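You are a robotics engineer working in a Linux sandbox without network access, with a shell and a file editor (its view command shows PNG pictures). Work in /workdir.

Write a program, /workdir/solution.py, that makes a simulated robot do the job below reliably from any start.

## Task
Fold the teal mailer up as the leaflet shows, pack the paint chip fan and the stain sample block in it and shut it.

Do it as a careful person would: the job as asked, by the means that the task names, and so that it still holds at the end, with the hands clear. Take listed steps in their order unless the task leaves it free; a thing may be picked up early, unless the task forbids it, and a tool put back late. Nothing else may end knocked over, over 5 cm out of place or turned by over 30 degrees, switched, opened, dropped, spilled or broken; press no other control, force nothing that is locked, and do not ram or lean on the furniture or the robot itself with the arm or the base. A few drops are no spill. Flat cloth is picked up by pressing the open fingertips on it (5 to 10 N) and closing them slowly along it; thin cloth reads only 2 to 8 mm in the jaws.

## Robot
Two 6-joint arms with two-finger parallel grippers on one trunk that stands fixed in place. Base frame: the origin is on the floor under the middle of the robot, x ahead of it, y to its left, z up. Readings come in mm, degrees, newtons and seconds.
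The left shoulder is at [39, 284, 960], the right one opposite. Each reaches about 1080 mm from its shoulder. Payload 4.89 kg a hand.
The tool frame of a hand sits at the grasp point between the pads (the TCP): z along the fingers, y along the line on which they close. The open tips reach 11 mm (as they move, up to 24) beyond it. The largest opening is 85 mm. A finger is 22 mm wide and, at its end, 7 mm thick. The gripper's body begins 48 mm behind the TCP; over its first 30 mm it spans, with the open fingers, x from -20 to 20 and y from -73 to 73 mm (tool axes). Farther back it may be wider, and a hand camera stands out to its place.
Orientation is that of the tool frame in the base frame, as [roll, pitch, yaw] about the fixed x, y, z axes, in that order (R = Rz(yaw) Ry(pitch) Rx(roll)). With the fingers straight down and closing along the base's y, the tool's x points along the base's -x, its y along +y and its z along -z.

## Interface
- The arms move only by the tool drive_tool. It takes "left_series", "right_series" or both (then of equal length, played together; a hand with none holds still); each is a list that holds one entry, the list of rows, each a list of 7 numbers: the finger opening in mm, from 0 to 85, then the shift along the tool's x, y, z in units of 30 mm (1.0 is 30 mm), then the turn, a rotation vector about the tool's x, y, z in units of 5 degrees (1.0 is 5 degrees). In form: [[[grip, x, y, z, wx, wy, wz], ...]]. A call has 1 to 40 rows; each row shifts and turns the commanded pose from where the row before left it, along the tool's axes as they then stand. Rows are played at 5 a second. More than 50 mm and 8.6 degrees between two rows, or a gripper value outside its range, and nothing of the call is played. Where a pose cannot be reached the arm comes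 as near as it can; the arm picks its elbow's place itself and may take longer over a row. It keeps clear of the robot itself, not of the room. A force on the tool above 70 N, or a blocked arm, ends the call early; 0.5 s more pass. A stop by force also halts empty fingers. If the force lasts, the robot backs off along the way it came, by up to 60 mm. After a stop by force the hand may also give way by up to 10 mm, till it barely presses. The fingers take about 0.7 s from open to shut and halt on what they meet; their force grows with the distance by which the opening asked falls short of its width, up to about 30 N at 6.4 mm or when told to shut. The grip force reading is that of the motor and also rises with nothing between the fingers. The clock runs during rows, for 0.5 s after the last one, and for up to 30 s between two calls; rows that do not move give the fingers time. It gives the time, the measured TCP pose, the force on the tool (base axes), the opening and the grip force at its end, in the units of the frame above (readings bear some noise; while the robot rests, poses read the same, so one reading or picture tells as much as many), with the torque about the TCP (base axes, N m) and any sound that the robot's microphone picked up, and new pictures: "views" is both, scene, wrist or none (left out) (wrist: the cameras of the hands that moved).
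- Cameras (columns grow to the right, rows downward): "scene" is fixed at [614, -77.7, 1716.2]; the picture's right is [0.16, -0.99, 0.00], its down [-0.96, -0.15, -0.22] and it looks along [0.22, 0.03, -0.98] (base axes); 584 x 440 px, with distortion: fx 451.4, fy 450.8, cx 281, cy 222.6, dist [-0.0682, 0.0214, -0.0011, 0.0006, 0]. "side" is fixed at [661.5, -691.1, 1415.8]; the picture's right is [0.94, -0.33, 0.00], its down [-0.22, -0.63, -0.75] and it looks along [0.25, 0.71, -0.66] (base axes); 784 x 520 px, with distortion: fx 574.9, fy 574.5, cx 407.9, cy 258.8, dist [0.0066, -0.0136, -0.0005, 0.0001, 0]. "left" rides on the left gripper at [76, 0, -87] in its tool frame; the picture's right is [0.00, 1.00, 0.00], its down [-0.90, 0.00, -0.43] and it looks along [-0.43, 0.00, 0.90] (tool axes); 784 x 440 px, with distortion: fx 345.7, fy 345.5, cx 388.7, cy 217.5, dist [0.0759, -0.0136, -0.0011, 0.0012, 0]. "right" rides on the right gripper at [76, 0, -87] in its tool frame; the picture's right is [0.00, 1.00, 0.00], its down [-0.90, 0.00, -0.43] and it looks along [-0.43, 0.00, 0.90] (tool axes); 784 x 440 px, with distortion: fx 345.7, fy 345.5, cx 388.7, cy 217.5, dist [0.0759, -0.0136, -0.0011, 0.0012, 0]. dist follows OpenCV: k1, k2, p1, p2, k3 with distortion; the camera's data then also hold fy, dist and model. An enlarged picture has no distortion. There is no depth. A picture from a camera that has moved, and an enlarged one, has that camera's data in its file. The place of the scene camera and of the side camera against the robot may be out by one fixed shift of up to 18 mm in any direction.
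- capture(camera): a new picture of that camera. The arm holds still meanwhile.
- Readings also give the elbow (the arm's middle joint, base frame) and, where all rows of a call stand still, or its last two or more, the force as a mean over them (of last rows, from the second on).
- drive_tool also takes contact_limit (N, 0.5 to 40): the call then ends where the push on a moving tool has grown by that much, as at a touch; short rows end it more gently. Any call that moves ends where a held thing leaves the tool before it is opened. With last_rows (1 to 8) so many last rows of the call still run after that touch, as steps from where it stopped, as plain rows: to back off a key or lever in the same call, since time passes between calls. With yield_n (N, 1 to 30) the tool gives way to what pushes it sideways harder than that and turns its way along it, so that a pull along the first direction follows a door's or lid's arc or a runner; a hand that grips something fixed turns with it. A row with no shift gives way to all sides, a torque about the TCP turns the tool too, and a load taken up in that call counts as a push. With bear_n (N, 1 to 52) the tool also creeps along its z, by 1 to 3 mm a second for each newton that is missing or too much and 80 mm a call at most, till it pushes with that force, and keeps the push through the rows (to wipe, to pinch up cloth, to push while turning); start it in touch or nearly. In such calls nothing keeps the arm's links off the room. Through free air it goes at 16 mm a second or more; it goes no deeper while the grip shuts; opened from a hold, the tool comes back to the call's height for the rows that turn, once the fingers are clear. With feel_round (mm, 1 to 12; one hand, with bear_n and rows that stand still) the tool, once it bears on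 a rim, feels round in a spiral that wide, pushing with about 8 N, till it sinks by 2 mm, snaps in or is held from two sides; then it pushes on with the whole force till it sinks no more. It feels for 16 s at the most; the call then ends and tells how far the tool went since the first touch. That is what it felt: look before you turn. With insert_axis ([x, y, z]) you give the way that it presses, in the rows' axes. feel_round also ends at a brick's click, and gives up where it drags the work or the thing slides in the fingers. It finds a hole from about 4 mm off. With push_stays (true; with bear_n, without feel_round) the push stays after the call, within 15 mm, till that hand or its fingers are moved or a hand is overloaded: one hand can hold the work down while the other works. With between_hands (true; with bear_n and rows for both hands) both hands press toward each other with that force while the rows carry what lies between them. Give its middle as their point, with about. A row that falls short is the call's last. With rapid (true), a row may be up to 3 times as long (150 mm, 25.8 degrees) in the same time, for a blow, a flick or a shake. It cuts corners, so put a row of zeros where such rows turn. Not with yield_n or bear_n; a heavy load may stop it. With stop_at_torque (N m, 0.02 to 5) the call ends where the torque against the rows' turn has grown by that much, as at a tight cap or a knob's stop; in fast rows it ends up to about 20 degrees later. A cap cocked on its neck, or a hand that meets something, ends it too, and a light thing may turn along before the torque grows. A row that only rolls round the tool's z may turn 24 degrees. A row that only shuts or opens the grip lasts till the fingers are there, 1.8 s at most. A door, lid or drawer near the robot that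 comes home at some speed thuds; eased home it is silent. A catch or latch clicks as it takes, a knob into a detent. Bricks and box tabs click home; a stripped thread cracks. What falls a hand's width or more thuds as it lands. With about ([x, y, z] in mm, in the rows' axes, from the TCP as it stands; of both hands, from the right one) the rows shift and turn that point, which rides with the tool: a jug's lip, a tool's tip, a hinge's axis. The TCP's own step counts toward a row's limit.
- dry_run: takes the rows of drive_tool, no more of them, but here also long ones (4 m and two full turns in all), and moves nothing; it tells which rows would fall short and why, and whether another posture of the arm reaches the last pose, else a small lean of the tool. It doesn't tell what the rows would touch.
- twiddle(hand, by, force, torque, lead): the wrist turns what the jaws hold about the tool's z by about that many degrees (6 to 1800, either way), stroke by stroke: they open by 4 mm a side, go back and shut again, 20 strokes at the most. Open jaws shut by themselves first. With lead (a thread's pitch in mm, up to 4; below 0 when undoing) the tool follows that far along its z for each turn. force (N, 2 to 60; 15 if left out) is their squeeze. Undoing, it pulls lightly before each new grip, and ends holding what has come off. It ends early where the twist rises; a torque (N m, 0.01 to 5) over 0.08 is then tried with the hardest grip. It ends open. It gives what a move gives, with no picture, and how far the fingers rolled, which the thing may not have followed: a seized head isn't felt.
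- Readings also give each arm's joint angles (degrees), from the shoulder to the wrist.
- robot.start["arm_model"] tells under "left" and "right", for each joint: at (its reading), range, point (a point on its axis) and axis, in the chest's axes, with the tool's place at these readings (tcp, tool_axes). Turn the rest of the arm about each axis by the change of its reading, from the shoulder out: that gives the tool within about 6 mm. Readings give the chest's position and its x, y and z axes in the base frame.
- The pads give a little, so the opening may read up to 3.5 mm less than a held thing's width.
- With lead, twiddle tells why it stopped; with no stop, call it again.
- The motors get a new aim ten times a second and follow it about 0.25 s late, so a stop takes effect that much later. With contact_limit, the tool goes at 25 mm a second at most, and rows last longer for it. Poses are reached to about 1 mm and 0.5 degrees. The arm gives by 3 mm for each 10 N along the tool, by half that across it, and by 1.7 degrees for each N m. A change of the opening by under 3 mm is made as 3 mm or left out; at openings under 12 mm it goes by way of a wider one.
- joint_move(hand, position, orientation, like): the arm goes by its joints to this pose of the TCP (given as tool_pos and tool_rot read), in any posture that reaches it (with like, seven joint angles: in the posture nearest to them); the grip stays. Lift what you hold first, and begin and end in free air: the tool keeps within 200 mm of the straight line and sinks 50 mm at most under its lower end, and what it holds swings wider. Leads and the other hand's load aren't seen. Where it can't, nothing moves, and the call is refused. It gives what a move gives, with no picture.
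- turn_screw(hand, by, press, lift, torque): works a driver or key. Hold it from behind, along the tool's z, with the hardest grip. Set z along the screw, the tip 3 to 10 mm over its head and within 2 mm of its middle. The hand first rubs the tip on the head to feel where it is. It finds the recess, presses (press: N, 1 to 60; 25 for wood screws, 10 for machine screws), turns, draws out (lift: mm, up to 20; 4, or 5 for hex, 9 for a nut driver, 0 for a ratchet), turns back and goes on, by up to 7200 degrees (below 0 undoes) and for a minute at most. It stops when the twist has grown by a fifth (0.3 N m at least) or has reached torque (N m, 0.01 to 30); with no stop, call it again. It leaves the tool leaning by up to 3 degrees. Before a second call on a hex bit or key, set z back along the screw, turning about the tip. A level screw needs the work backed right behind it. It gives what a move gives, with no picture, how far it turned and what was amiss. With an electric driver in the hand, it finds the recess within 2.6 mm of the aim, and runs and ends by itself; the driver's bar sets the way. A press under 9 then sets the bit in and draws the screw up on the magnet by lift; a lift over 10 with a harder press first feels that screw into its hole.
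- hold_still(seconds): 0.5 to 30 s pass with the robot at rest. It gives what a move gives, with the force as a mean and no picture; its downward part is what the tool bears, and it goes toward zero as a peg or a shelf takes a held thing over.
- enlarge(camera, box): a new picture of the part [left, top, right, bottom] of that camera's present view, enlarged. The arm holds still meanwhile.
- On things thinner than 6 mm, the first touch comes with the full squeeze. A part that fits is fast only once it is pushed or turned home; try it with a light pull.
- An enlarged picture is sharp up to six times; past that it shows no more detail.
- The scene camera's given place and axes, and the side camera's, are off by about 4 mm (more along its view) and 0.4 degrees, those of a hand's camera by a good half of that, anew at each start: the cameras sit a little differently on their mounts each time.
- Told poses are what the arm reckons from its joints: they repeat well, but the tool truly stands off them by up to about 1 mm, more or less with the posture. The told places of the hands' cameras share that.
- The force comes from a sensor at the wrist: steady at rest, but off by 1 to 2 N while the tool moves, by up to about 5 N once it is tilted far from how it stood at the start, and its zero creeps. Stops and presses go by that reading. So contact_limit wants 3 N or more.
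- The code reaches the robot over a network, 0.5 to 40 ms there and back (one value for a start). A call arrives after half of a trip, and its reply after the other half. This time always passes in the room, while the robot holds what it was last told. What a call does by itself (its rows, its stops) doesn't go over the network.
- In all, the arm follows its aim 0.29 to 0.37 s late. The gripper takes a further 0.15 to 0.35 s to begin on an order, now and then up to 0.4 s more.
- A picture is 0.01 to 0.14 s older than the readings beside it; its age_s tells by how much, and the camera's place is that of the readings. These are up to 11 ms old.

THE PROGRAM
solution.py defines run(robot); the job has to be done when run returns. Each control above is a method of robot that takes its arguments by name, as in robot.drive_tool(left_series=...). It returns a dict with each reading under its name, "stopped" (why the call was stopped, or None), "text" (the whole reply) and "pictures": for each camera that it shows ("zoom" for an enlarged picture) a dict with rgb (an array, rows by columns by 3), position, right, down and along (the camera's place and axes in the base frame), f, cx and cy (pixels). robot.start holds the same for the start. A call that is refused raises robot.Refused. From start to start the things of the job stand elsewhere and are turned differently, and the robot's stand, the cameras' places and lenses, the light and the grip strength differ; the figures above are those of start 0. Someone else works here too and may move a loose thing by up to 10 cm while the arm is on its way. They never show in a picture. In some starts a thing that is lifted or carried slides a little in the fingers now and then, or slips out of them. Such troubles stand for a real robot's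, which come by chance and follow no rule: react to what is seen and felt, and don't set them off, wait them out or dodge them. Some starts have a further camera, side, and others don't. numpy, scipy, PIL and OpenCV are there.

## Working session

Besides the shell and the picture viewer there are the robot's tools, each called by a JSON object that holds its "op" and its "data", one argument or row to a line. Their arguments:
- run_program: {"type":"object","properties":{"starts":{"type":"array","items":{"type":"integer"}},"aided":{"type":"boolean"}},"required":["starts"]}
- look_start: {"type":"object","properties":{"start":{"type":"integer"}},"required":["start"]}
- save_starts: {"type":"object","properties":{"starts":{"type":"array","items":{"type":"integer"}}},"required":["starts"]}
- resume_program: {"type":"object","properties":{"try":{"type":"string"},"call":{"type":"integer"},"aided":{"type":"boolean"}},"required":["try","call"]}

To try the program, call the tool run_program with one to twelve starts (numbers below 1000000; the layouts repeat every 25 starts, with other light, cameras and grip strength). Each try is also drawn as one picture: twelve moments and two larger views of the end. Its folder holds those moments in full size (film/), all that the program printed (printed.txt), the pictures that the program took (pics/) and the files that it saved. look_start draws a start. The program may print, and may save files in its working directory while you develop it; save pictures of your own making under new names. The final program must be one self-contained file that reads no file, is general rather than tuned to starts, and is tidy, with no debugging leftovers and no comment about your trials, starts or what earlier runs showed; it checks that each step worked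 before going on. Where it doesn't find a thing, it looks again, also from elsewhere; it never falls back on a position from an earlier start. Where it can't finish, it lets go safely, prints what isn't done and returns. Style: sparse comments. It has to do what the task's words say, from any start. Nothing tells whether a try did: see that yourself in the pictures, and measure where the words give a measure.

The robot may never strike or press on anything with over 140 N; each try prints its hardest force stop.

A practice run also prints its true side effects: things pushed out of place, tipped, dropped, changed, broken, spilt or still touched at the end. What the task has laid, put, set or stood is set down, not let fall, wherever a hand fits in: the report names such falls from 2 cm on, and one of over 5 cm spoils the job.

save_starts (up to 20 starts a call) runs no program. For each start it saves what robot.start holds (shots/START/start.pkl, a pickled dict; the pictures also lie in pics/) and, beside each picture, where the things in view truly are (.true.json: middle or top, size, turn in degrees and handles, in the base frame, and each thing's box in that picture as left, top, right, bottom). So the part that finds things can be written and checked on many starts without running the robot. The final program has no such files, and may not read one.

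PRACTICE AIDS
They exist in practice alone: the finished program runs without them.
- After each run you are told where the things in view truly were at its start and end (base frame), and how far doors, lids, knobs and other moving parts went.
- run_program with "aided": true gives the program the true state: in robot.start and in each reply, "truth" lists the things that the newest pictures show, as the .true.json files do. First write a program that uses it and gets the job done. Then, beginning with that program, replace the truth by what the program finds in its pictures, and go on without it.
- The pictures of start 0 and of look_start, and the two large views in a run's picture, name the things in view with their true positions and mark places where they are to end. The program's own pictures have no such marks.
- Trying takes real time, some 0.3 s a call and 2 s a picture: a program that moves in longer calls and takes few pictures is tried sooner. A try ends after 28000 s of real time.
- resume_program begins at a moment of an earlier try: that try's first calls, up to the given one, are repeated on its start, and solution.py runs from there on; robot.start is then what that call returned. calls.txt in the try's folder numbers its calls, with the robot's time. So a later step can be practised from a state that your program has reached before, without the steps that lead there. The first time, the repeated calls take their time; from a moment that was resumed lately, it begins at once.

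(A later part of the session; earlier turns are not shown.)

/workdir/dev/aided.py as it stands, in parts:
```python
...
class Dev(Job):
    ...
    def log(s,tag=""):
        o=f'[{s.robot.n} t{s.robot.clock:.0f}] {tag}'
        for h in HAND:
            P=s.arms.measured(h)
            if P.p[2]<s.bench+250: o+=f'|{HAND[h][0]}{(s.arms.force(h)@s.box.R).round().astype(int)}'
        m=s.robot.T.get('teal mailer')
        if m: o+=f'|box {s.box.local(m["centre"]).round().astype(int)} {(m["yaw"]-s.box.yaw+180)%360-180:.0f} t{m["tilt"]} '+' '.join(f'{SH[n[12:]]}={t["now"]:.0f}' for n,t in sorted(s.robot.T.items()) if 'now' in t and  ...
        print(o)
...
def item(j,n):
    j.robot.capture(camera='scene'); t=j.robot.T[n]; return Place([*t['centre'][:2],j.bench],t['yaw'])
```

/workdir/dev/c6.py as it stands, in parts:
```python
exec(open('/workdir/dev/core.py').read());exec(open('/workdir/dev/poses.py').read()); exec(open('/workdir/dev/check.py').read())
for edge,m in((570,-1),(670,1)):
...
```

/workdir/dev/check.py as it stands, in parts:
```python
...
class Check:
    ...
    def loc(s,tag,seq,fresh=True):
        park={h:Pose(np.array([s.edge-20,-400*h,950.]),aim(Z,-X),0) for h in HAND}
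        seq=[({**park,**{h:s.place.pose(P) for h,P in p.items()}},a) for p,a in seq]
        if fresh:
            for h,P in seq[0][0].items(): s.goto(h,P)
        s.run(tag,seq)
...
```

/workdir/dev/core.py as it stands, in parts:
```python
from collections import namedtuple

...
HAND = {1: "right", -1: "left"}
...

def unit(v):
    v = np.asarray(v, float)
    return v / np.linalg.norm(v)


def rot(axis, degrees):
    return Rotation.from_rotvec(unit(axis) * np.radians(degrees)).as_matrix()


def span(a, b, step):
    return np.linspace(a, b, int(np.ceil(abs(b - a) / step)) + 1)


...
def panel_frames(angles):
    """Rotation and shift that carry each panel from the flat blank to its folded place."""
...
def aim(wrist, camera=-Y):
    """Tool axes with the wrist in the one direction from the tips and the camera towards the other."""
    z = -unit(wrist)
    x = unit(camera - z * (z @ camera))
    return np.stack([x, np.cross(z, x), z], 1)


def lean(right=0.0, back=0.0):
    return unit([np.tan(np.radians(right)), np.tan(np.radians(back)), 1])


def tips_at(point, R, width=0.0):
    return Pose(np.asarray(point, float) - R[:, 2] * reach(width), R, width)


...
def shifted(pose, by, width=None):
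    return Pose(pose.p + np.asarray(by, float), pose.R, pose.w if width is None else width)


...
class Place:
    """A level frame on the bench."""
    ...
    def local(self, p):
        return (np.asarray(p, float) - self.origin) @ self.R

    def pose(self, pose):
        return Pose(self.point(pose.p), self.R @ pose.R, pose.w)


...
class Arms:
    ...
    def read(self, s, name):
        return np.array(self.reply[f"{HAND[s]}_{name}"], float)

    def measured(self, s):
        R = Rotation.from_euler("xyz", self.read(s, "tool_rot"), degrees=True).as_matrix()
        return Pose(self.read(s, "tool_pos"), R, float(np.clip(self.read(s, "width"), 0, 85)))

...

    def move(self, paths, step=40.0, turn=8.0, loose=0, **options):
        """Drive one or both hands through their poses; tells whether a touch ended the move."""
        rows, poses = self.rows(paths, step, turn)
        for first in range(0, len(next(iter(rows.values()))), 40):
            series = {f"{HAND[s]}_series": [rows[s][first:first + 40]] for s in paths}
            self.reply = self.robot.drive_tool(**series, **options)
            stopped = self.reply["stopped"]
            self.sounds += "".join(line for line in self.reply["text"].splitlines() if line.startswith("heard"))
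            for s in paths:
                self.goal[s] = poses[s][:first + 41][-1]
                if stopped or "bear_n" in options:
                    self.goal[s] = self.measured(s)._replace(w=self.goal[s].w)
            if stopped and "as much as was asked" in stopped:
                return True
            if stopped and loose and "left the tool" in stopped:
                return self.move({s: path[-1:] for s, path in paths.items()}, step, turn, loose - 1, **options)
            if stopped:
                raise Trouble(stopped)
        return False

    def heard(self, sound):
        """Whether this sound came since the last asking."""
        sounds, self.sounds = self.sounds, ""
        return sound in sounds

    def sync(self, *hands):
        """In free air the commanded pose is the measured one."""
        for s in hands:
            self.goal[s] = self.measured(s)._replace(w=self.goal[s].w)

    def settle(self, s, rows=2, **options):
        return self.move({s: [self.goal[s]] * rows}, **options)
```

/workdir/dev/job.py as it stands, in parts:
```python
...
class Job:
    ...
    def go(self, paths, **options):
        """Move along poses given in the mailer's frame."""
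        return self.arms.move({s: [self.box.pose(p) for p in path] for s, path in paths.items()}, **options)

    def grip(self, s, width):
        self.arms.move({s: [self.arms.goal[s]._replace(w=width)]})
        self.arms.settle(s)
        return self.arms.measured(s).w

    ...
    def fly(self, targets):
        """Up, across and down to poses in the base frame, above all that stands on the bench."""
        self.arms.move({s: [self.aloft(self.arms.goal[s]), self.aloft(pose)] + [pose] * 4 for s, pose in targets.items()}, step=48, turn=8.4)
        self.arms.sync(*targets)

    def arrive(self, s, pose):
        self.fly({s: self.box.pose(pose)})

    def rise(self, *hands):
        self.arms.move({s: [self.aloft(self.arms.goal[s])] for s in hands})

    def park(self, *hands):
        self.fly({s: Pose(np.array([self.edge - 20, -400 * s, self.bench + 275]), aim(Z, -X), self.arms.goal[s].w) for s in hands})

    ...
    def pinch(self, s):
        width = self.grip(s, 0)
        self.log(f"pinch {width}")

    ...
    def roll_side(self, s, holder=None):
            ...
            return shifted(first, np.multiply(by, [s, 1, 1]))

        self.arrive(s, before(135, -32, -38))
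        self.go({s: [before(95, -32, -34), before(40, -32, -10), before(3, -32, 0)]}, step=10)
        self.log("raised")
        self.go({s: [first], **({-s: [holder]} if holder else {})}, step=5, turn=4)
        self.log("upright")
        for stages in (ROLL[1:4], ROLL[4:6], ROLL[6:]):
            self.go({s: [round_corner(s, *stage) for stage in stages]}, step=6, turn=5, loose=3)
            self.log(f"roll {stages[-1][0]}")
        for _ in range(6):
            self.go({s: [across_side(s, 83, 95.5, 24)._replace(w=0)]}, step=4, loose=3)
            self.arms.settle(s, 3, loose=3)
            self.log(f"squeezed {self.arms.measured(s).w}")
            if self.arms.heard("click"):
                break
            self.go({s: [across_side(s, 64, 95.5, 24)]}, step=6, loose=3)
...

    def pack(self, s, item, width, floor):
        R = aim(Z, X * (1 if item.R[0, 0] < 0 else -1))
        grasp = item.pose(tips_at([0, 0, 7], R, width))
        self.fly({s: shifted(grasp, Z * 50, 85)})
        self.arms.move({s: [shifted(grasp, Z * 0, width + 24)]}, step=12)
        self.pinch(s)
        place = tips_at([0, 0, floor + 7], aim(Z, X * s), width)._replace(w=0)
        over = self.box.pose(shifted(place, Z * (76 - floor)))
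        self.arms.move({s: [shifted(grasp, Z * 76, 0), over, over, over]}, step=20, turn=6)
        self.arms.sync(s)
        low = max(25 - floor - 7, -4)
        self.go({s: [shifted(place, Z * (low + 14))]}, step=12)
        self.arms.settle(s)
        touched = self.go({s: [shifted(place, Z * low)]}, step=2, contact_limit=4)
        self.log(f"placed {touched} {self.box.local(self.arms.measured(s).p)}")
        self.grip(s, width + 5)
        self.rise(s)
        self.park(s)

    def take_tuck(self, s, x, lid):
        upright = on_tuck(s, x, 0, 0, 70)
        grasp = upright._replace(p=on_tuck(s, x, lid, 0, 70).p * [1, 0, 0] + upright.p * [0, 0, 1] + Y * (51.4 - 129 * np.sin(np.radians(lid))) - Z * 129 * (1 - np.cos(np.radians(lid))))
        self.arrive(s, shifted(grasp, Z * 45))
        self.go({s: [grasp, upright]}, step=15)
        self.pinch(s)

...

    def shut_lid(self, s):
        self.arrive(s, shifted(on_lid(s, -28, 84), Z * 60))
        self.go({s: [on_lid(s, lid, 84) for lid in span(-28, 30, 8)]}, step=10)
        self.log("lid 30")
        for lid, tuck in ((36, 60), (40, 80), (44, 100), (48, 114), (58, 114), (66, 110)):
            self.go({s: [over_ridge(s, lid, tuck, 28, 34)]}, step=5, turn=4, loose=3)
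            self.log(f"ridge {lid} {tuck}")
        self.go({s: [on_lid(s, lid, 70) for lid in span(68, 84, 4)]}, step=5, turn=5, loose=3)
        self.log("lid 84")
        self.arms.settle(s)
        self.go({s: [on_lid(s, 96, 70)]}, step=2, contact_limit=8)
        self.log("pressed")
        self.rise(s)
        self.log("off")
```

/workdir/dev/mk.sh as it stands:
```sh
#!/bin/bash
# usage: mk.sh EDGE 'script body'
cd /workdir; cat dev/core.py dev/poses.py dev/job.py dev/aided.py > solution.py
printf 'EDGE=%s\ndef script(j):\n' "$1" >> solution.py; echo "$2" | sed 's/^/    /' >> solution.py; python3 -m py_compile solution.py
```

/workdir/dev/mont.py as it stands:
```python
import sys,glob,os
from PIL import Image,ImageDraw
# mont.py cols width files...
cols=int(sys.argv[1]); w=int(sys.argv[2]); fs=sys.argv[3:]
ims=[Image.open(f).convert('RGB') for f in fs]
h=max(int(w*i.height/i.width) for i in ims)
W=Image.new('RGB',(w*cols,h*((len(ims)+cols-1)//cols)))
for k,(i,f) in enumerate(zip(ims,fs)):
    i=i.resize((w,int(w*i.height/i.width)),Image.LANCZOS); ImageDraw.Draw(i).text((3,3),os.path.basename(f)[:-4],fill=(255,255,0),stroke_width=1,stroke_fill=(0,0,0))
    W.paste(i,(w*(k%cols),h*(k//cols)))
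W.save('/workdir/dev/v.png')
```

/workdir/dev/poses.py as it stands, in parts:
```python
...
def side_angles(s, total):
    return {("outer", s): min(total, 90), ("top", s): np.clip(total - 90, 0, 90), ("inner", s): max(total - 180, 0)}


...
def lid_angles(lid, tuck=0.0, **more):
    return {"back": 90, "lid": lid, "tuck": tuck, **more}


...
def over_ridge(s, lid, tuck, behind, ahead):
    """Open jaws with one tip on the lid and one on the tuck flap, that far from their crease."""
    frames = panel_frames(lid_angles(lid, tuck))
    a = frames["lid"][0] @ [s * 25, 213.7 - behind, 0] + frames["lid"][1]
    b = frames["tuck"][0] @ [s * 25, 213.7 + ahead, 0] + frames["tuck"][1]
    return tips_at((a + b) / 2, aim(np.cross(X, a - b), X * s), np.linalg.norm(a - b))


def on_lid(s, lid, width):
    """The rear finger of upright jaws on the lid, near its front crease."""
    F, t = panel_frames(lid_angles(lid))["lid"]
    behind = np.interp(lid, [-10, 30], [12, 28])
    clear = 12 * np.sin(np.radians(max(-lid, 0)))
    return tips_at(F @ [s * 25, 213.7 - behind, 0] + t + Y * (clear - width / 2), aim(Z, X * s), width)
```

{"op": "resume_program", "data": {
  "try": "026_start23",
  "call": 224,
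  "aided": true
}}

```text
start 23: the program ran to its end; ended at 574 s after 55 calls; force stops 0; side effects: wj mailer on the floor; wj fan on the floor; picture: runs/027_start23/film.png
truly, at the start (base frame, mm): teal mailer middle [791.0, -69.0, 723.0], turned -9.0 degrees; paint chip fan middle [885.0, 329.0, 731.0], turned -126.0 degrees; teal mailer inside top [792.0, -65.0, 725.0], turned -9.0 degrees; stain sample block middle [832.0, -322.0, 731.0], turned -10.0 degrees; teal mailer left front ear middle [667.0, -131.0, 723.0], turned to -0.0 degrees (shut 90.0, open 0.0); teal mailer front wall middle [778.0, -151.0, 723.0], turned to 0.0 degrees (shut 90.0, open 0.0); teal mailer left inner wall middle [600.0, -38.0, 723.0], turned to -0.0 degrees (shut 90.0, open 0.0); teal mailer left wall top middle [633.0, -43.0, 723.0], turned to -0.0 degrees (shut 90.0, open 0.0); teal mailer left outer wall middle [668.0, -49.0, 723.0], turned to -0.0 degrees (shut 90.0, open 0.0); teal mailer right front ear middle [889.0, -168.0, 723.0], turned to -0.0 degrees (shut 90.0, open 0.0)
truly, at the end (base frame, mm): teal mailer middle [775.0, -96.0, 1.0], turned 132.0 degrees; paint chip fan middle [499.0, 228.0, 9.0], turned 125.0 degrees; teal mailer inside top [772.0, -99.0, 3.0], turned 132.0 degrees; stain sample block middle [680.0, -1.0, 731.0], turned 90.0 degrees
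truly, parts that move: teal mailer left front ear turns from 90 (shut) to 0 (open) degrees: -0 at the start, -0 to 89.7 on the way, 89.4 at the end; teal mailer front wall turns from 90 (shut) to 0 (open) degrees: 0 at the start, 0 to 89.4 on the way, 89.4 at the end; teal mailer left inner wall turns from 90 (shut) to 0 (open) degrees: -0 at the start, -0 to 90.6 on the way, 90.5 at the end; teal mailer left wall top turns from 90 (shut) to 0 (open) degrees: -0 at the start, -0 to 90.7 on the way, 88.8 at the end; teal mailer left outer wall turns from 90 (shut) to 0 (open) degrees: -0 at the start, -0 to 90.2 on the way, 89.5 at the end; teal mailer right front ear turns from 90 (shut) to 0 (open) degrees: -0 at the start, -0 to 89.5 on the way, 89.4 at the end; teal mailer left lid wing turns from 90 (shut) to 0 (open) degrees: 7.6 at the start, 7.6 to 7.6 on the way, 7.6 at the end; teal mailer right lid wing turns from 90 (shut) to 0 (open) degrees: 0 at the start, -26.7 to 0 on the way, -16.2 at the end
[5 t459] pinch 50.0|r[0 0 1]|box [0 0 1] 0 t0 B=89 F=89 lW=8 lT=89 L=-19 rBE=89 rFE=89 rI=93 rW=-0 rO=90 rT=87 T=0
stopped in row 12 (right hand): the held thing left the tool; the commanded pose is now the measured one
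[12 t474] pinch 50.0|r[0 0 1]|box [0 0 1] 0 t0 B=89 F=89 lBE=89 lI=90 L=-19 rBE=89 rFE=89 rI=93 rW=-0 rO=90 rT=87 T=0
stopped in row 5 (right hand): the held thing left the tool; the commanded pose is now the measured one
[19 t488] pinch 50.0|r[0 0 1]|box [0 0 1] 0 t0 B=89 F=89 lBE=89 lI=90 L=-19 rBE=89 rFE=89 rI=93 rW=-0 rO=90 rT=87 T=0
[23 t497] placed False [ 0.4 -0.1 46.5]|r[1 0 0]|box [-190  -85   23] -24 t26 B=90 F=89 lFE=89 lT=89 L=-25 rBE=89 rFE=89 rI=93 rW=-16 rO=90 rT=87 T=0
  ['heard: thud, thud, thud']
[28 t505] packed|box [   0    0 -721] 0 t0 
[32 t514] pinch 0.0|l[-1  0  0]|box [   0    0 -721] 0 t0 
[35 t520] wing 40|l[-1  0  0]|box [   0    0 -721] 0 t0 
[36 t524] wing 172|l[-1  1  0]|box [   0    0 -721] 0 t0 
[37 t527] rest|l[-1  1  0]|box [   0    0 -721] 0 t0 
[46 t549] pinch 0.0|r[1 0 0]|box [   0    0 -721] 0 t0 
[49 t554] wing 40|r[0 0 0]|box [   0    0 -721] 0 t0 
[50 t558] wing 172|r[0 1 0]|l[-1 -1 -1]|box [   0    0 -721] 0 t0 
[51 t561] rest|r[0 0 0]|box [   0    0 -721] 0 t0 
TROUBLE found nothing under the fingers
[55 t574] |r[0 0 0]|box [   0    0 -721] 0 t0
```

View /workdir/runs/027_start23/film.png

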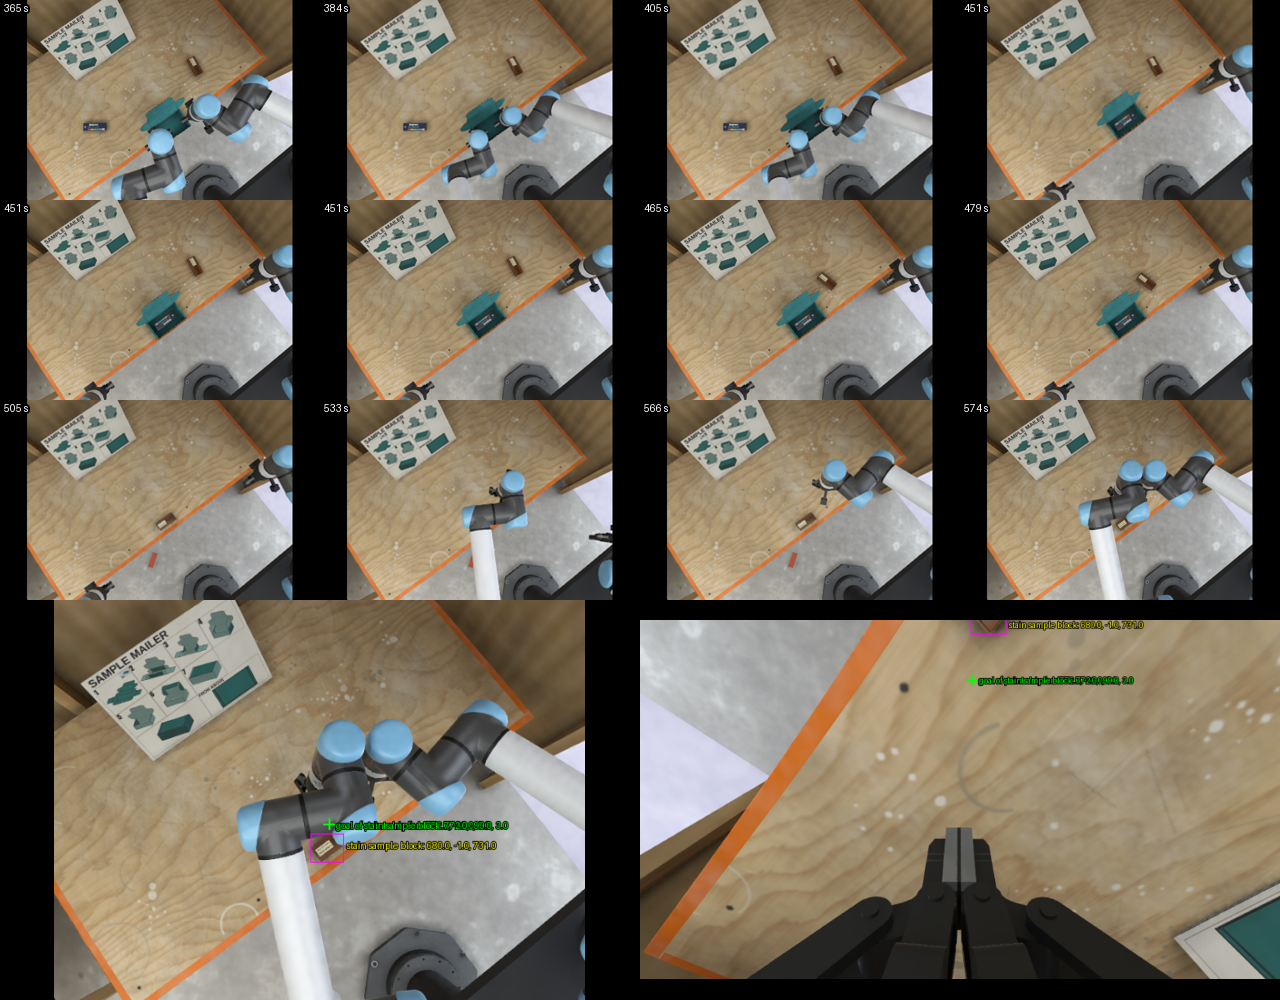

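```bash
cd /workdir
python3 - <<'E'
s=open('dev/job.py').read()
a=s.index('    def pack(');b=s.index('    def take_tuck')
s=s[:a]+'''    def pack(self, s, item, width, floor):
        R = aim(Z, X * (1 if item.R[0, 0] < 0 else -1))
        grasp = item.pose(tips_at([0, 0, 2.5], R, width))
        self.fly({s: shifted(grasp, Z * 50, 85)})
        self.arms.move({s: [shifted(grasp, Z * 0, width + 24)]}, step=12)
        self.pinch(s)
        place = tips_at([0, 0, floor + 2.5], aim(Z, X * s), width)._replace(w=0)
        over = shifted(place, Z * (78 - floor))
        route = [shifted(grasp, Z * 40, 0)] + [self.box.pose(p) for p in (shifted(over, [s * 230, 0, -38]), shifted(over, [s * 175, 0, 0]), over, over, over)]
        self.arms.move({s: route}, step=20, turn=6)
        self.arms.sync(s)
        t = self.robot.T.get('stain sample block')
        if t: print('in hand', np.array(t['centre']) - self.arms.measured(s).p)
        low = max(20 - floor - 2.5, -3)
        self.go({s: [shifted(place, Z * (low + 14))]}, step=12)
        self.arms.settle(s)
        touched = self.go({s: [shifted(place, Z * low)]}, step=2, contact_limit=4)
        self.log(f"placed {touched} {self.box.local(self.arms.measured(s).p)}")
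        self.grip(s, width + 5)
        self.go({s: [shifted(over, Z * 0, width + 5)]}, step=12)
        self.park(s)

'''+s[b:]
open('dev/job.py','w').write(s)
E
dev/mk.sh 620 "j.watch='LTW'
for k in range(3):
    try: j.pack(1,item(j,'stain sample block'),50,20.8); break
    except Trouble as e: print(e); j.park(1)
j.robot.capture(camera='scene'); j.log('packed'); j.look()
if abs(j.box.origin[1])>30: return
j.take_tuck(-1,20,-20); j.fold_wing(1); j.grip(-1,50); j.rise(-1); j.park(-1); j.look()
j.take_tuck(1,-20,-15); j.fold_wing(-1); j.look()
j.hold_down(-1,on_wall_top(-1),16); j.log('held'); j.fold_tuck(1,-20); j.look(); j.shut_lid(1); j.let_up(-1); j.park(1,-1); j.robot.hold_still(seconds=5); j.robot.capture(camera='scene'); j.log('end'); j.snap('b')"
```

```text
(no output)
```

{"op": "resume_program", "data": {
  "try": "026_start23",
  "call": 224,
  "aided": true
}}

```text
start 23: the program ran to its end; ended at 593 s after 60 calls; force stops 0; side effects: wj mailer left side is still touched; wj mailer left roll is still touched; picture: runs/028_start23/film.png
truly, at the start (base frame, mm): teal mailer middle [791.0, -69.0, 723.0], turned -9.0 degrees; paint chip fan middle [885.0, 329.0, 731.0], turned -126.0 degrees; teal mailer inside top [792.0, -65.0, 725.0], turned -9.0 degrees; stain sample block middle [832.0, -322.0, 731.0], turned -10.0 degrees; teal mailer left front ear middle [667.0, -131.0, 723.0], turned to -0.0 degrees (shut 90.0, open 0.0); teal mailer front wall middle [778.0, -151.0, 723.0], turned to 0.0 degrees (shut 90.0, open 0.0); teal mailer left inner wall middle [600.0, -38.0, 723.0], turned to -0.0 degrees (shut 90.0, open 0.0); teal mailer left wall top middle [633.0, -43.0, 723.0], turned to -0.0 degrees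 (shut 90.0, open 0.0); teal mailer left outer wall middle [668.0, -49.0, 723.0], turned to -0.0 degrees (shut 90.0, open 0.0); teal mailer right front ear middle [889.0, -168.0, 723.0], turned to -0.0 degrees (shut 90.0, open 0.0)
truly, at the end (base frame, mm): teal mailer middle [682.0, 1.0, 723.0], turned -89.0 degrees; paint chip fan middle [683.0, 4.0, 734.0], turned 92.0 degrees; teal mailer inside top [686.0, 1.0, 725.0], turned -89.0 degrees; stain sample block middle [678.0, 2.0, 751.0], turned 91.0 degrees; teal mailer left lid wing middle [678.0, 83.0, 798.0], turned to 88.8 degrees (shut 90.0, open 0.0); teal mailer left wall top middle [679.0, 90.0, 786.0], turned to 90.3 degrees (shut 90.0, open 0.0); teal mailer tuck flap middle [633.0, 0.0, 865.0], turned to -3.0 degrees (shut 90.0, open 0.0); teal mailer left outer wall middle [679.0, 94.0, 755.0], turned to 90.3 degrees (shut 90.0, open 0.0); teal mailer lid middle [694.0, 1.0, 817.0], turned to 52.7 degrees (shut 90.0, open 0.0); teal mailer front wall middle [630.0, 0.0, 755.0], turned to 89.6 degrees (shut 90.0, open 0.0); teal mailer right lid wing middle [682.0, -82.0, 798.0], turned to 88.4 degrees (shut 90.0, open 0.0); teal mailer back wall middle [733.0, 2.0, 755.0], turned to 89.9 degrees (shut 90.0, open 0.0); teal mailer right wall top middle [684.0, -89.0, 787.0], turned to 86.6 degrees (shut 90.0, open 0.0); teal mailer right front ear middle [655.0, -90.0, 754.0], turned to 89.4 degrees (shut 90.0, open 0.0); teal mailer right inner wall middle [684.0, -86.0, 756.0], turned to 92.7 degrees (shut 90.0, open 0.0); teal mailer right outer wall middle [684.0, -93.0, 755.0], turned to 89.6 degrees (shut 90.0, open 0.0)
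truly, parts that move: teal mailer left front ear turns from 90 (shut) to 0 (open) degrees: -0 at the start, -0 to -0 on the way, -0 at the end; teal mailer front wall turns from 90 (shut) to 0 (open) degrees: 0 at the start, 0 to 89.6 on the way, 89.6 at the end; teal mailer left inner wall turns from 90 (shut) to 0 (open) degrees: -0 at the start, -0 to -0 on the way, -0 at the end; teal mailer left wall top turns from 90 (shut) to 0 (open) degrees: -0 at the start, -0 to 90.3 on the way, 90.3 at the end; teal mailer left outer wall turns from 90 (shut) to 0 (open) degrees: -0 at the start, -0 to 90.3 on the way, 90.3 at the end; teal mailer right front ear turns from 90 (shut) to 0 (open) degrees: -0 at the start, -0 to 89.4 on the way, 89.4 at the end; teal mailer left lid wing turns from 90 (shut) to 0 (open) degrees: 7.6 at the start, 7.6 to 172 on the way, 88.8 at the end; teal mailer right lid wing turns from 90 (shut) to 0 (open) degrees: -0.2 at the start, -0.2 to 172 on the way, 88.4 at the end
] -1 t1 B=91 F=89 lW=8 lO=90 lT=89 L=-6 rI=93 rW=33 rO=90 rT=87 T=4
[22 t500] wing 172|r[ 2 -5 -1]|l[-1  2 -1]|box [ 0 -4  2] 0 t1 B=91 F=89 lW=8 lO=90 lT=89 L=-5 rI=93 rW=172 rO=90 rT=87 T=4
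[23 t504] rest|r[ 0 -3 -2]|l[ 0  1 -1]|box [ 0 -4  2] 0 t1 B=91 F=89 lW=8 lO=90 lT=89 L=-4 rI=93 rW=88 rO=90 rT=87 T=3
[32 t524] pinch 2.8|r[0 0 1]|box [ 0 -3  2] 0 t0 B=91 F=89 lW=8 lO=90 lT=89 L=-3 rI=93 rW=88 rO=90 rT=87 T=2
[35 t532] wing 40|r[ 0 -2  0]|l[ 1  3 -2]|box [ 1 -6  2] 1 t0 B=91 F=89 lW=32 lO=90 lT=89 L=-4 rI=93 rW=88 rO=90 rT=87 T=3
[36 t536] wing 172|r[1 1 1]|l[ 1 -1 -2]|box [ 1 -5  2] 0 t0 B=91 F=89 lW=172 lO=90 lT=89 L=-4 rI=93 rW=88 rO=90 rT=87 T=3
[37 t540] rest|r[1 0 0]|l[ 0  1 -2]|box [ 1 -5  2] 0 t0 B=91 F=89 lW=88 lO=90 lT=89 L=-4 rI=93 rW=88 rO=90 rT=87 T=2
[42 t554] held|r[0 0 0]|l[ 2  0 15]|box [0 0 2] 0 t0 B=91 F=89 lW=88 lO=90 lT=89 L=-4 rI=93 rW=88 rO=90 rT=87 T=3
[43 t558] tuck|r[0 1 8]|l[ 3  2 16]|box [0 0 1] 0 t0 B=87 F=90 lW=88 lO=90 lT=89 L=-44 rI=93 rW=88 rO=90 rT=87 T=112
[47 t566] rest|r[2 0 2]|l[ 2  1 16]|box [ 0 -1  2] -1 t0 B=91 F=90 lW=88 lO=90 lT=89 L=-6 rI=93 rW=88 rO=90 rT=87 T=58
[50 t575] lid 30|r[-1  1  3]|l[ 2  1 16]|box [0 0 1] -0 t0 B=91 F=90 lW=88 lO=90 lT=89 L=27 rI=93 rW=88 rO=90 rT=87 T=57
[51 t577] ridge 36 60|r[ 2  8 12]|l[-1  0 15]|box [ 0 -4  1] -1 t0 B=91 F=90 lW=88 lO=90 lT=89 L=16 rI=93 rW=88 rO=90 rT=87 T=58
[52 t579] ridge 40 80|r[0 9 9]|l[ 1  0 15]|box [ 0 -4  1] -1 t0 B=91 F=90 lW=88 lO=90 lT=89 L=20 rI=93 rW=88 rO=90 rT=87 T=71
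[53 t581] ridge 44 100|r[0 9 8]|l[ 0  0 16]|box [ 0 -4  1] -1 t0 B=91 F=90 lW=88 lO=90 lT=89 L=25 rI=93 rW=88 rO=90 rT=87 T=84
[54 t583] ridge 48 114|r[-1  9  8]|l[ 1 -1 16]|box [ 0 -4  1] -1 t0 B=91 F=90 lW=88 lO=90 lT=89 L=28 rI=93 rW=88 rO=90 rT=87 T=94
[55 t585] ridge 58 114|r[ 0  8 11]|l[ 1 -1 16]|box [ 0 -5  1] -1 t0 B=91 F=90 lW=88 lO=90 lT=89 L=39 rI=93 rW=88 rO=90 rT=87 T=93
[56 t586] ridge 66 110|r[ 0  6 15]|l[ 1 -1 15]|box [ 0 -5  1] -1 t0 B=91 F=90 lW=88 lO=90 lT=89 L=46 rI=93 rW=88 rO=90 rT=87 T=92
[57 t589] lid 84|r[ 2 -5  4]|l[ 0 -1 17]|box [-2  4  1] 2 t0 B=87 F=90 lW=89 lO=90 lT=90 L=88 rI=93 rW=89 rO=90 rT=87 T=-17
[59 t592] pressed|r[ 2 -5  4]|l[-1  0 16]|box [-2  6  1] 2 t0 B=89 F=90 lW=89 lO=90 lT=90 L=92 rI=93 rW=89 rO=90 rT=87 T=-25
TROUBLE stopped in row 3 (right hand): the held thing left the tool; the commanded pose is now the measured one
[60 t593] |r[0 0 0]|l[-1 -1 17]|box [-2  6  1] 2 t0 B=90 F=90 lW=89 lO=90 lT=90 L=53 rI=93 rW=88 rO=90 rT=87 T=-3
```

```bash
cd /workdir
python3 - <<'E'
s=open('dev/core.py').read()
a=s.index('    def move(');b=s.index('    def heard')
s=s[:a]+'''    def move(self, paths, step=40.0, turn=8.0, laden=False, **options):
        """Drive one or both hands through their poses; tells whether a touch ended the move."""
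        while len(next(iter(paths.values()))):
            rows, poses = self.rows(paths, step, turn)
            self.reply = self.robot.drive_tool(**{f"{HAND[s]}_series": [rows[s][:40]] for s in paths}, **options)
            self.sounds += "".join(line for line in self.reply["text"].splitlines() if line.startswith("heard"))
            stopped = self.reply["stopped"]
            for s in paths:
                self.goal[s] = poses[s][:41][-1]
                if stopped or "bear_n" in options:
                    self.sync(s)
            if stopped and "as much as was asked" in stopped:
                return True
            if stopped and (laden or "left the tool" not in stopped):
                raise (Slipped if "left the tool" in stopped else Trouble)(stopped)
            row = re.search(r"row (\\d+)", stopped or "")
            paths = {s: poses[s][min(int(row[1]), len(rows[s])) if row else 41:] for s in paths}
        return False

'''+s[b:]
s=s.replace('from collections','import re\nfrom collections').replace('''def unit(v)''','''class Slipped(Trouble):
    pass


def unit(v)''')
open('dev/core.py','w').write(s)
s=open('dev/poses.py').read()
a=s.index('def on_lid(')
s=s[:a]+'''def on_lid(s, lid, width, back=0.0):
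    """The rear finger of open jaws on the lid, near its front crease."""
    F, t = panel_frames(lid_angles(lid))["lid"]
    behind = np.interp(lid, [0, 40], [12, 26])
    clear = 12 * np.sin(np.radians(max(-lid, 0)))
    middle = F @ [s * 25, 213.7 - behind, 0] + t + Y * clear - rot(X, -back) @ Y * width / 2
    return tips_at(middle, aim(lean(0, back), X * s), width)
'''
open('dev/poses.py','w').write(s)
s=open('dev/job.py').read()
s=s.replace(', loose=3','').replace('self.arms.move({s: route}, step=20, turn=6)','self.arms.move({s: route}, step=20, turn=6, laden=True)')
a=s.index('    def shut_lid(')
s=s[:a]+'''    def shut_lid(self, s):
        self.arrive(s, shifted(on_lid(s, -20, 84), Z * 60))
        self.go({s: [on_lid(s, lid, 84) for lid in span(-20, 44, 8)] + [on_lid(s, 44, 84, back) for back in (8, 16, 24)]}, step=10)
        self.log("lid 44")
        for lid, tuck in ((44, 52), (45, 80), (46, 100), (48, 116), (58, 116), (66, 110)):
            self.go({s: [over_ridge(s, lid, tuck, 26, 34)]}, step=5, turn=4)
            self.log(f"ridge {lid} {tuck}")
        self.go({s: [on_lid(s, 66, 70, -20)] + [on_lid(s, lid, 70, -10) for lid in span(70, 84, 4)]}, step=5, turn=5)
        self.log("lid 84")
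        self.arms.settle(s)
        self.go({s: [on_lid(s, 84, 70, 8), on_lid(s, 96, 70, 8)]}, step=2, contact_limit=8)
        self.log("pressed")
        self.rise(s)
        self.log("off")
'''
open('dev/job.py','w').write(s)
E
cat > dev/c9.py <<'E'
exec(open('/workdir/dev/core.py').read());exec(open('/workdir/dev/poses.py').read()); exec(open('/workdir/dev/check.py').read())
T={'front':88,**side_angles(1,270),**side_angles(-1,270),**{(w+'_ear',s):90 for w in('front','back') for s in(1,-1)}}
W={('wing',1):88,('wing',-1):88}
for edge in(670,):
    c=Check(Place([edge+56,0,722],-90),edge);print(edge);s=1
    for t in(50,70):
        c.loc(f'lid{t}',[({s:on_lid(s,l,84)},{**T,**W,**lid_angles(l,t)}) for l in span(-20,44,10)])
        c.loc(f'tilt{t}',[({s:on_lid(s,44,84,b)},{**T,**W,**lid_angles(44,t)}) for b in span(0,24,3)],False)
    c.loc(f'ridge{s}',[({s:over_ridge(s,l,t,26,34)},{**T,**W,**lid_angles(l,t)}) for l,t in((44,52),(45,80),(46,100),(48,116),(58,116),(66,110))])
    c.loc(f'press{s}',[({s:on_lid(s,l,70,b)},{**T,**W,**lid_angles(l,t)}) for l,t,b in((66,104,-20),(75,98,-10),(84,93,-10),(90,90,8))])
E
python3 dev/c9.py
dev/mk.sh 620 "j.watch='LTW'
j.shut_lid(1); j.let_up(-1); j.park(1,-1); j.robot.hold_still(seconds=5); j.robot.capture(camera='scene'); j.log('end'); j.snap('b')"
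```

```text
670
lid50[8]: R tip/lid -0@0, R tip/tuck -0@0, R body/tuck -1@0
tilt50[9]: R tip/lid 0@8
lid70[8]: R tip/lid -0@0, R tip/tuck -0@0
tilt70[9]: R tip/lid 0@8
ridge1[6]: R tip/tuck 1@0, R tip/lid 1@0, R tip/front 3@5
press1[4]: R tip/lid -0@3
```

{"op": "resume_program", "data": {
  "try": "028_start23",
  "call": 272,
  "aided": true
}}

```text
start 23: the program ran to its end; ended at 608 s after 18 calls; force stops 0; side effects: none; picture: runs/029_start23/film.png
truly, at the start (base frame, mm): teal mailer middle [791.0, -69.0, 723.0], turned -9.0 degrees; paint chip fan middle [885.0, 329.0, 731.0], turned -126.0 degrees; teal mailer inside top [792.0, -65.0, 725.0], turned -9.0 degrees; stain sample block middle [832.0, -322.0, 731.0], turned -10.0 degrees; teal mailer left front ear middle [667.0, -131.0, 723.0], turned to -0.0 degrees (shut 90.0, open 0.0); teal mailer front wall middle [778.0, -151.0, 723.0], turned to 0.0 degrees (shut 90.0, open 0.0); teal mailer left inner wall middle [600.0, -38.0, 723.0], turned to -0.0 degrees (shut 90.0, open 0.0); teal mailer left wall top middle [633.0, -43.0, 723.0], turned to -0.0 degrees (shut 90.0, open 0.0); teal mailer left outer wall middle [668.0, -49.0, 723.0], turned to -0.0 degrees (shut 90.0, open 0.0); teal mailer right front ear middle [889.0, -168.0, 723.0], turned to -0.0 degrees (shut 90.0, open 0.0)
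truly, at the end (base frame, mm): teal mailer middle [668.0, -3.0, 723.0], turned -95.0 degrees; paint chip fan middle [670.0, 0.0, 734.0], turned 85.0 degrees; teal mailer inside top [672.0, -3.0, 725.0], turned -95.0 degrees; stain sample block middle [665.0, -1.0, 751.0], turned 85.0 degrees; teal mailer right wall top middle [660.0, -93.0, 787.0], turned to 86.6 degrees (shut 90.0, open 0.0); teal mailer left wall top middle [676.0, 87.0, 787.0], turned to 88.8 degrees (shut 90.0, open 0.0); teal mailer right outer wall middle [660.0, -96.0, 755.0], turned to 89.6 degrees (shut 90.0, open 0.0); teal mailer right front ear middle [631.0, -90.0, 754.0], turned to 89.4 degrees (shut 90.0, open 0.0); teal mailer right inner wall middle [661.0, -89.0, 756.0], turned to 92.7 degrees (shut 90.0, open 0.0); teal mailer right lid wing middle [663.0, -85.0, 761.0], turned to 89.1 degrees (shut 90.0, open 0.0); teal mailer left outer wall middle [677.0, 90.0, 755.0], turned to 89.6 degrees (shut 90.0, open 0.0); teal mailer left inner wall middle [676.0, 83.0, 756.0], turned to 90.5 degrees (shut 90.0, open 0.0); teal mailer left lid wing middle [677.0, 79.0, 761.0], turned to 89.1 degrees (shut 90.0, open 0.0)
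truly, parts that move: teal mailer left front ear turns from 90 (shut) to 0 (open) degrees: -0 at the start, -0 to -0 on the way, -0 at the end; teal mailer front wall turns from 90 (shut) to 0 (open) degrees: 0 at the start, 0 to 89.5 on the way, 89.2 at the end; teal mailer left inner wall turns from 90 (shut) to 0 (open) degrees: -0 at the start, -0 to 90.5 on the way, 90.5 at the end; teal mailer left wall top turns from 90 (shut) to 0 (open) degrees: -0 at the start, -0 to 88.8 on the way, 88.8 at the end; teal mailer left outer wall turns from 90 (shut) to 0 (open) degrees: -0 at the start, -0 to 89.6 on the way, 89.6 at the end; teal mailer right front ear turns from 90 (shut) to 0 (open) degrees: -0 at the start, -0 to 89.4 on the way, 89.4 at the end; teal mailer left lid wing turns from 90 (shut) to 0 (open) degrees: 7.6 at the start, 7.6 to 172 on the way, 89.1 at the end; teal mailer right lid wing turns from 90 (shut) to 0 (open) degrees: -0.2 at the start, -0.2 to 172 on the way, 89.1 at the end
[2 t576] lid 44|r[0 1 0]|l[ 2  1 17]|box [ 0 -1  1] -0 t0 B=91 F=90 lW=88 lO=90 lT=89 L=40 rI=93 rW=88 rO=90 rT=87 T=57
[3 t577] ridge 44 52|r[ 0 -1  1]|l[ 2  0 16]|box [ 2 -7  1] -4 t0 B=91 F=90 lW=88 lO=90 lT=89 L=38 rI=93 rW=88 rO=90 rT=87 T=67
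[4 t580] ridge 45 80|r[ 1 -2  3]|l[ 2  0 16]|box [ 2 -7  1] -4 t0 B=91 F=90 lW=88 lO=90 lT=89 L=40 rI=93 rW=88 rO=90 rT=87 T=94
[5 t581] ridge 46 100|r[ 0 -3  4]|l[ 3  1 16]|box [ 2 -7  1] -4 t0 B=91 F=90 lW=88 lO=90 lT=89 L=43 rI=93 rW=88 rO=90 rT=87 T=112
[6 t582] ridge 48 116|r[ 3 -2  5]|l[ 2  1 16]|box [ 2 -7  1] -4 t0 B=91 F=90 lW=88 lO=90 lT=89 L=42 rI=93 rW=88 rO=90 rT=87 T=127
[7 t584] ridge 58 116|r[ 0 -2  5]|l[ 2  1 16]|box [ 2 -7  1] -4 t0 B=91 F=90 lW=88 lO=90 lT=89 L=52 rI=93 rW=88 rO=90 rT=87 T=127
[8 t586] ridge 66 110|r[-1 -1  4]|l[ 2  1 16]|box [ 2 -7  1] -4 t0 B=91 F=90 lW=88 lO=90 lT=89 L=61 rI=93 rW=88 rO=90 rT=87 T=123
[9 t589] lid 84|r[ 0 -1  4]|l[ 2  0 17]|box [ 2 -8  1] -4 t0 B=91 F=89 lW=89 lO=90 lT=89 L=80 rI=93 rW=89 rO=90 rT=87 T=98
[11 t594] pressed|r[ 0 -1  4]|l[ 2  0 17]|box [ 2 -8  1] -4 t0 B=91 F=89 lW=89 lO=90 lT=89 L=91 rI=93 rW=89 rO=90 rT=87 T=88
[12 t596] off|l[ 2  0 17]|box [ 2 -8  2] -4 t0 B=91 F=89 lW=89 lO=90 lT=89 L=91 rI=93 rW=89 rO=90 rT=87 T=88
[16 t608] end|box [ 2 -8  1] -4 t0 lW=89 lO=90 lT=89 rI=93 rW=89 rO=90 rT=87
```

```bash
cd /workdir; python3 dev/mont.py 1 700 runs/029_start23/b.png; cat runs/029_start23/printed.txt | grep -c heard
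```

```text
0
```

View /workdir/dev/v.png

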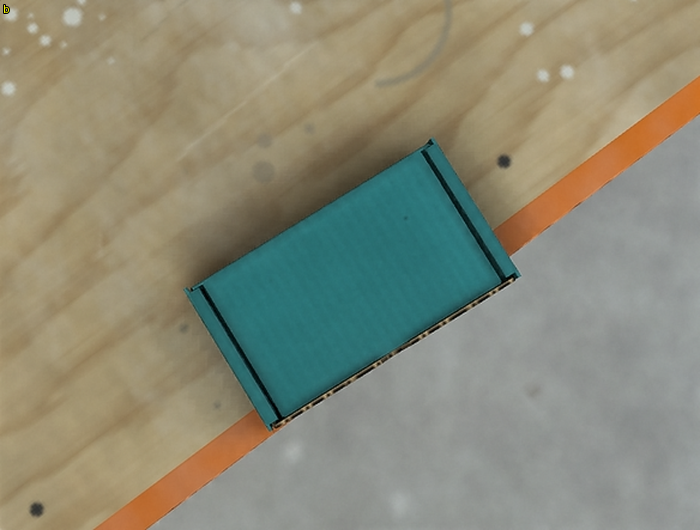

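```bash
cd /workdir
python3 - <<'E'
import pickle,numpy as np
np.set_printoptions(suppress=True,precision=0,linewidth=200)
for k in range(25):
    s=pickle.load(open(f'shots/{k}/start.pkl','rb'));c=s['pictures']['scene']
    print(k,np.array(c['position']),np.round(c['along'],2)*100,int(c['f']),c['rgb'].shape[:2],'side' in s['pictures'],s['pictures']['left']['rgb'].shape[:2],int(s['pictures']['left']['f']),np.array(s['left_tool_pos']),np.array(s['right_tool_pos']))
print([k for k in c])
E
python3 dev/mont.py 5 320 $(for k in $(seq 0 24); do echo shots/$k/pics/000_scene.png; done)
```

```text
0 [ 614.  -78. 1716.] [ 22.   3. -98.] 451 (440, 584) True (440, 784) 345 [ 617.  198. 1006.] [ 528. -276.  964.]
1 [ 640. -222. 1795.] [ 16.   8. -98.] 353 (440, 584) True (440, 784) 345 [703. 326. 979.] [ 520. -210. 1060.]
2 [ 612.  148. 1773.] [ 14. -13. -98.] 460 (440, 584) True (440, 784) 345 [ 547.  257. 1062.] [ 643. -178.  974.]
3 [ 540.  220. 1831.] [ 27. -19. -94.] 432 (440, 584) True (440, 784) 345 [ 704.  294. 1001.] [ 517. -219. 1003.]
4 [ 594.  -75. 1794.] [ 18.  12. -98.] 506 (440, 584) True (440, 784) 345 [637. 301. 966.] [ 569. -266.  970.]
5 [ 435.   71. 2076.] [ 27.   5. -96.] 568 (440, 584) True (440, 784) 345 [ 590.  438. 1047.] [ 631. -188. 1059.]
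6 [ 576. -100. 1806.] [ 17.   6. -98.] 425 (440, 584) True (440, 784) 345 [533. 294. 956.] [ 556. -254.  975.]
7 [ 416.  -29. 1811.] [ 36.   5. -93.] 478 (440, 584) True (440, 784) 345 [548. 285. 958.] [ 597. -126. 1054.]
8 [ 565. -110. 1799.] [ 17.  15. -97.] 464 (440, 584) True (440, 784) 345 [ 651.  336. 1059.] [ 517. -216. 1041.]
9 [ 430.  -27. 1703.] [ 37.   8. -93.] 480 (440, 584) True (440, 784) 345 [652. 267. 979.] [ 523. -202. 1001.]
10 [ 527.  -78. 1744.] [ 33.   6. -94.] 527 (440, 584) True (440, 784) 345 [ 562.  268. 1056.] [ 514. -225. 1038.]
11 [ 548.  -78. 1730.] [ 19.  10. -98.] 443 (440, 584) True (440, 784) 345 [666. 213. 974.] [ 682. -342. 1035.]
12 [ 650.  174. 1789.] [ 15.  -7. -99.] 479 (440, 584) True (440, 784) 345 [574. 351. 990.] [ 591. -103. 1060.]
13 [ 462. -251. 1890.] [ 23.  19. -95.] 500 (440, 584) True (440, 784) 345 [696. 321. 969.] [ 385. -622.  972.]
14 [ 468.  206. 2061.] [ 30. -21. -93.] 568 (440, 584) True (440, 784) 345 [588. 315. 979.] [ 653. -224. 1029.]
15 [ 476. -280. 1907.] [ 20.  31. -93.] 568 (440, 584) True (440, 784) 345 [ 566.  262. 1020.] [ 393. -600. 1004.]
16 [ 678.   38. 1804.] [ 14.  -0. -99.] 468 (440, 584) True (440, 784) 345 [ 640.  345. 1014.] [ 660. -227.  989.]
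17 [ 726. -407. 1782.] [  8.  34. -94.] 414 (440, 584) True (440, 784) 345 [666. 127. 967.] [ 609. -296.  992.]
18 [ 638.  348. 1836.] [ 13. -18. -98.] 505 (440, 584) True (440, 784) 345 [620. 464. 975.] [ 592. -138. 1026.]
19 [ 620. -100. 1755.] [ 10.   8. -99.] 385 (440, 584) True (440, 784) 345 [706. 328. 996.] [ 548. -251. 1045.]
20 [ 501.  213. 1671.] [ 32. -12. -94.] 568 (440, 584) True (440, 784) 345 [ 537.  321. 1041.] [ 618. -161. 1000.]
21 [ 710.  222. 1795.] [ 11. -23. -97.] 430 (440, 584) True (440, 784) 345 [697. 297. 979.] [ 579. -187. 1024.]
22 [ 418.   81. 1744.] [ 41.  10. -91.] 483 (440, 584) True (440, 784) 345 [510. 466. 979.] [ 592. -104. 1064.]
23 [ 646.  108. 1942.] [ 13.  -9. -99.] 490 (440, 584) True (440, 784) 345 [ 400.  599. 1007.] [ 562. -338.  966.]
24 [ 628.  161. 1790.] [  9. -16. -98.] 420 (440, 584) True (440, 784) 345 [580. 311. 997.] [ 698. -283.  969.]
['position', 'right', 'down', 'along', 'f', 'cx', 'cy', 'fy', 'dist', 'model', 'age_s', 'rgb']
```

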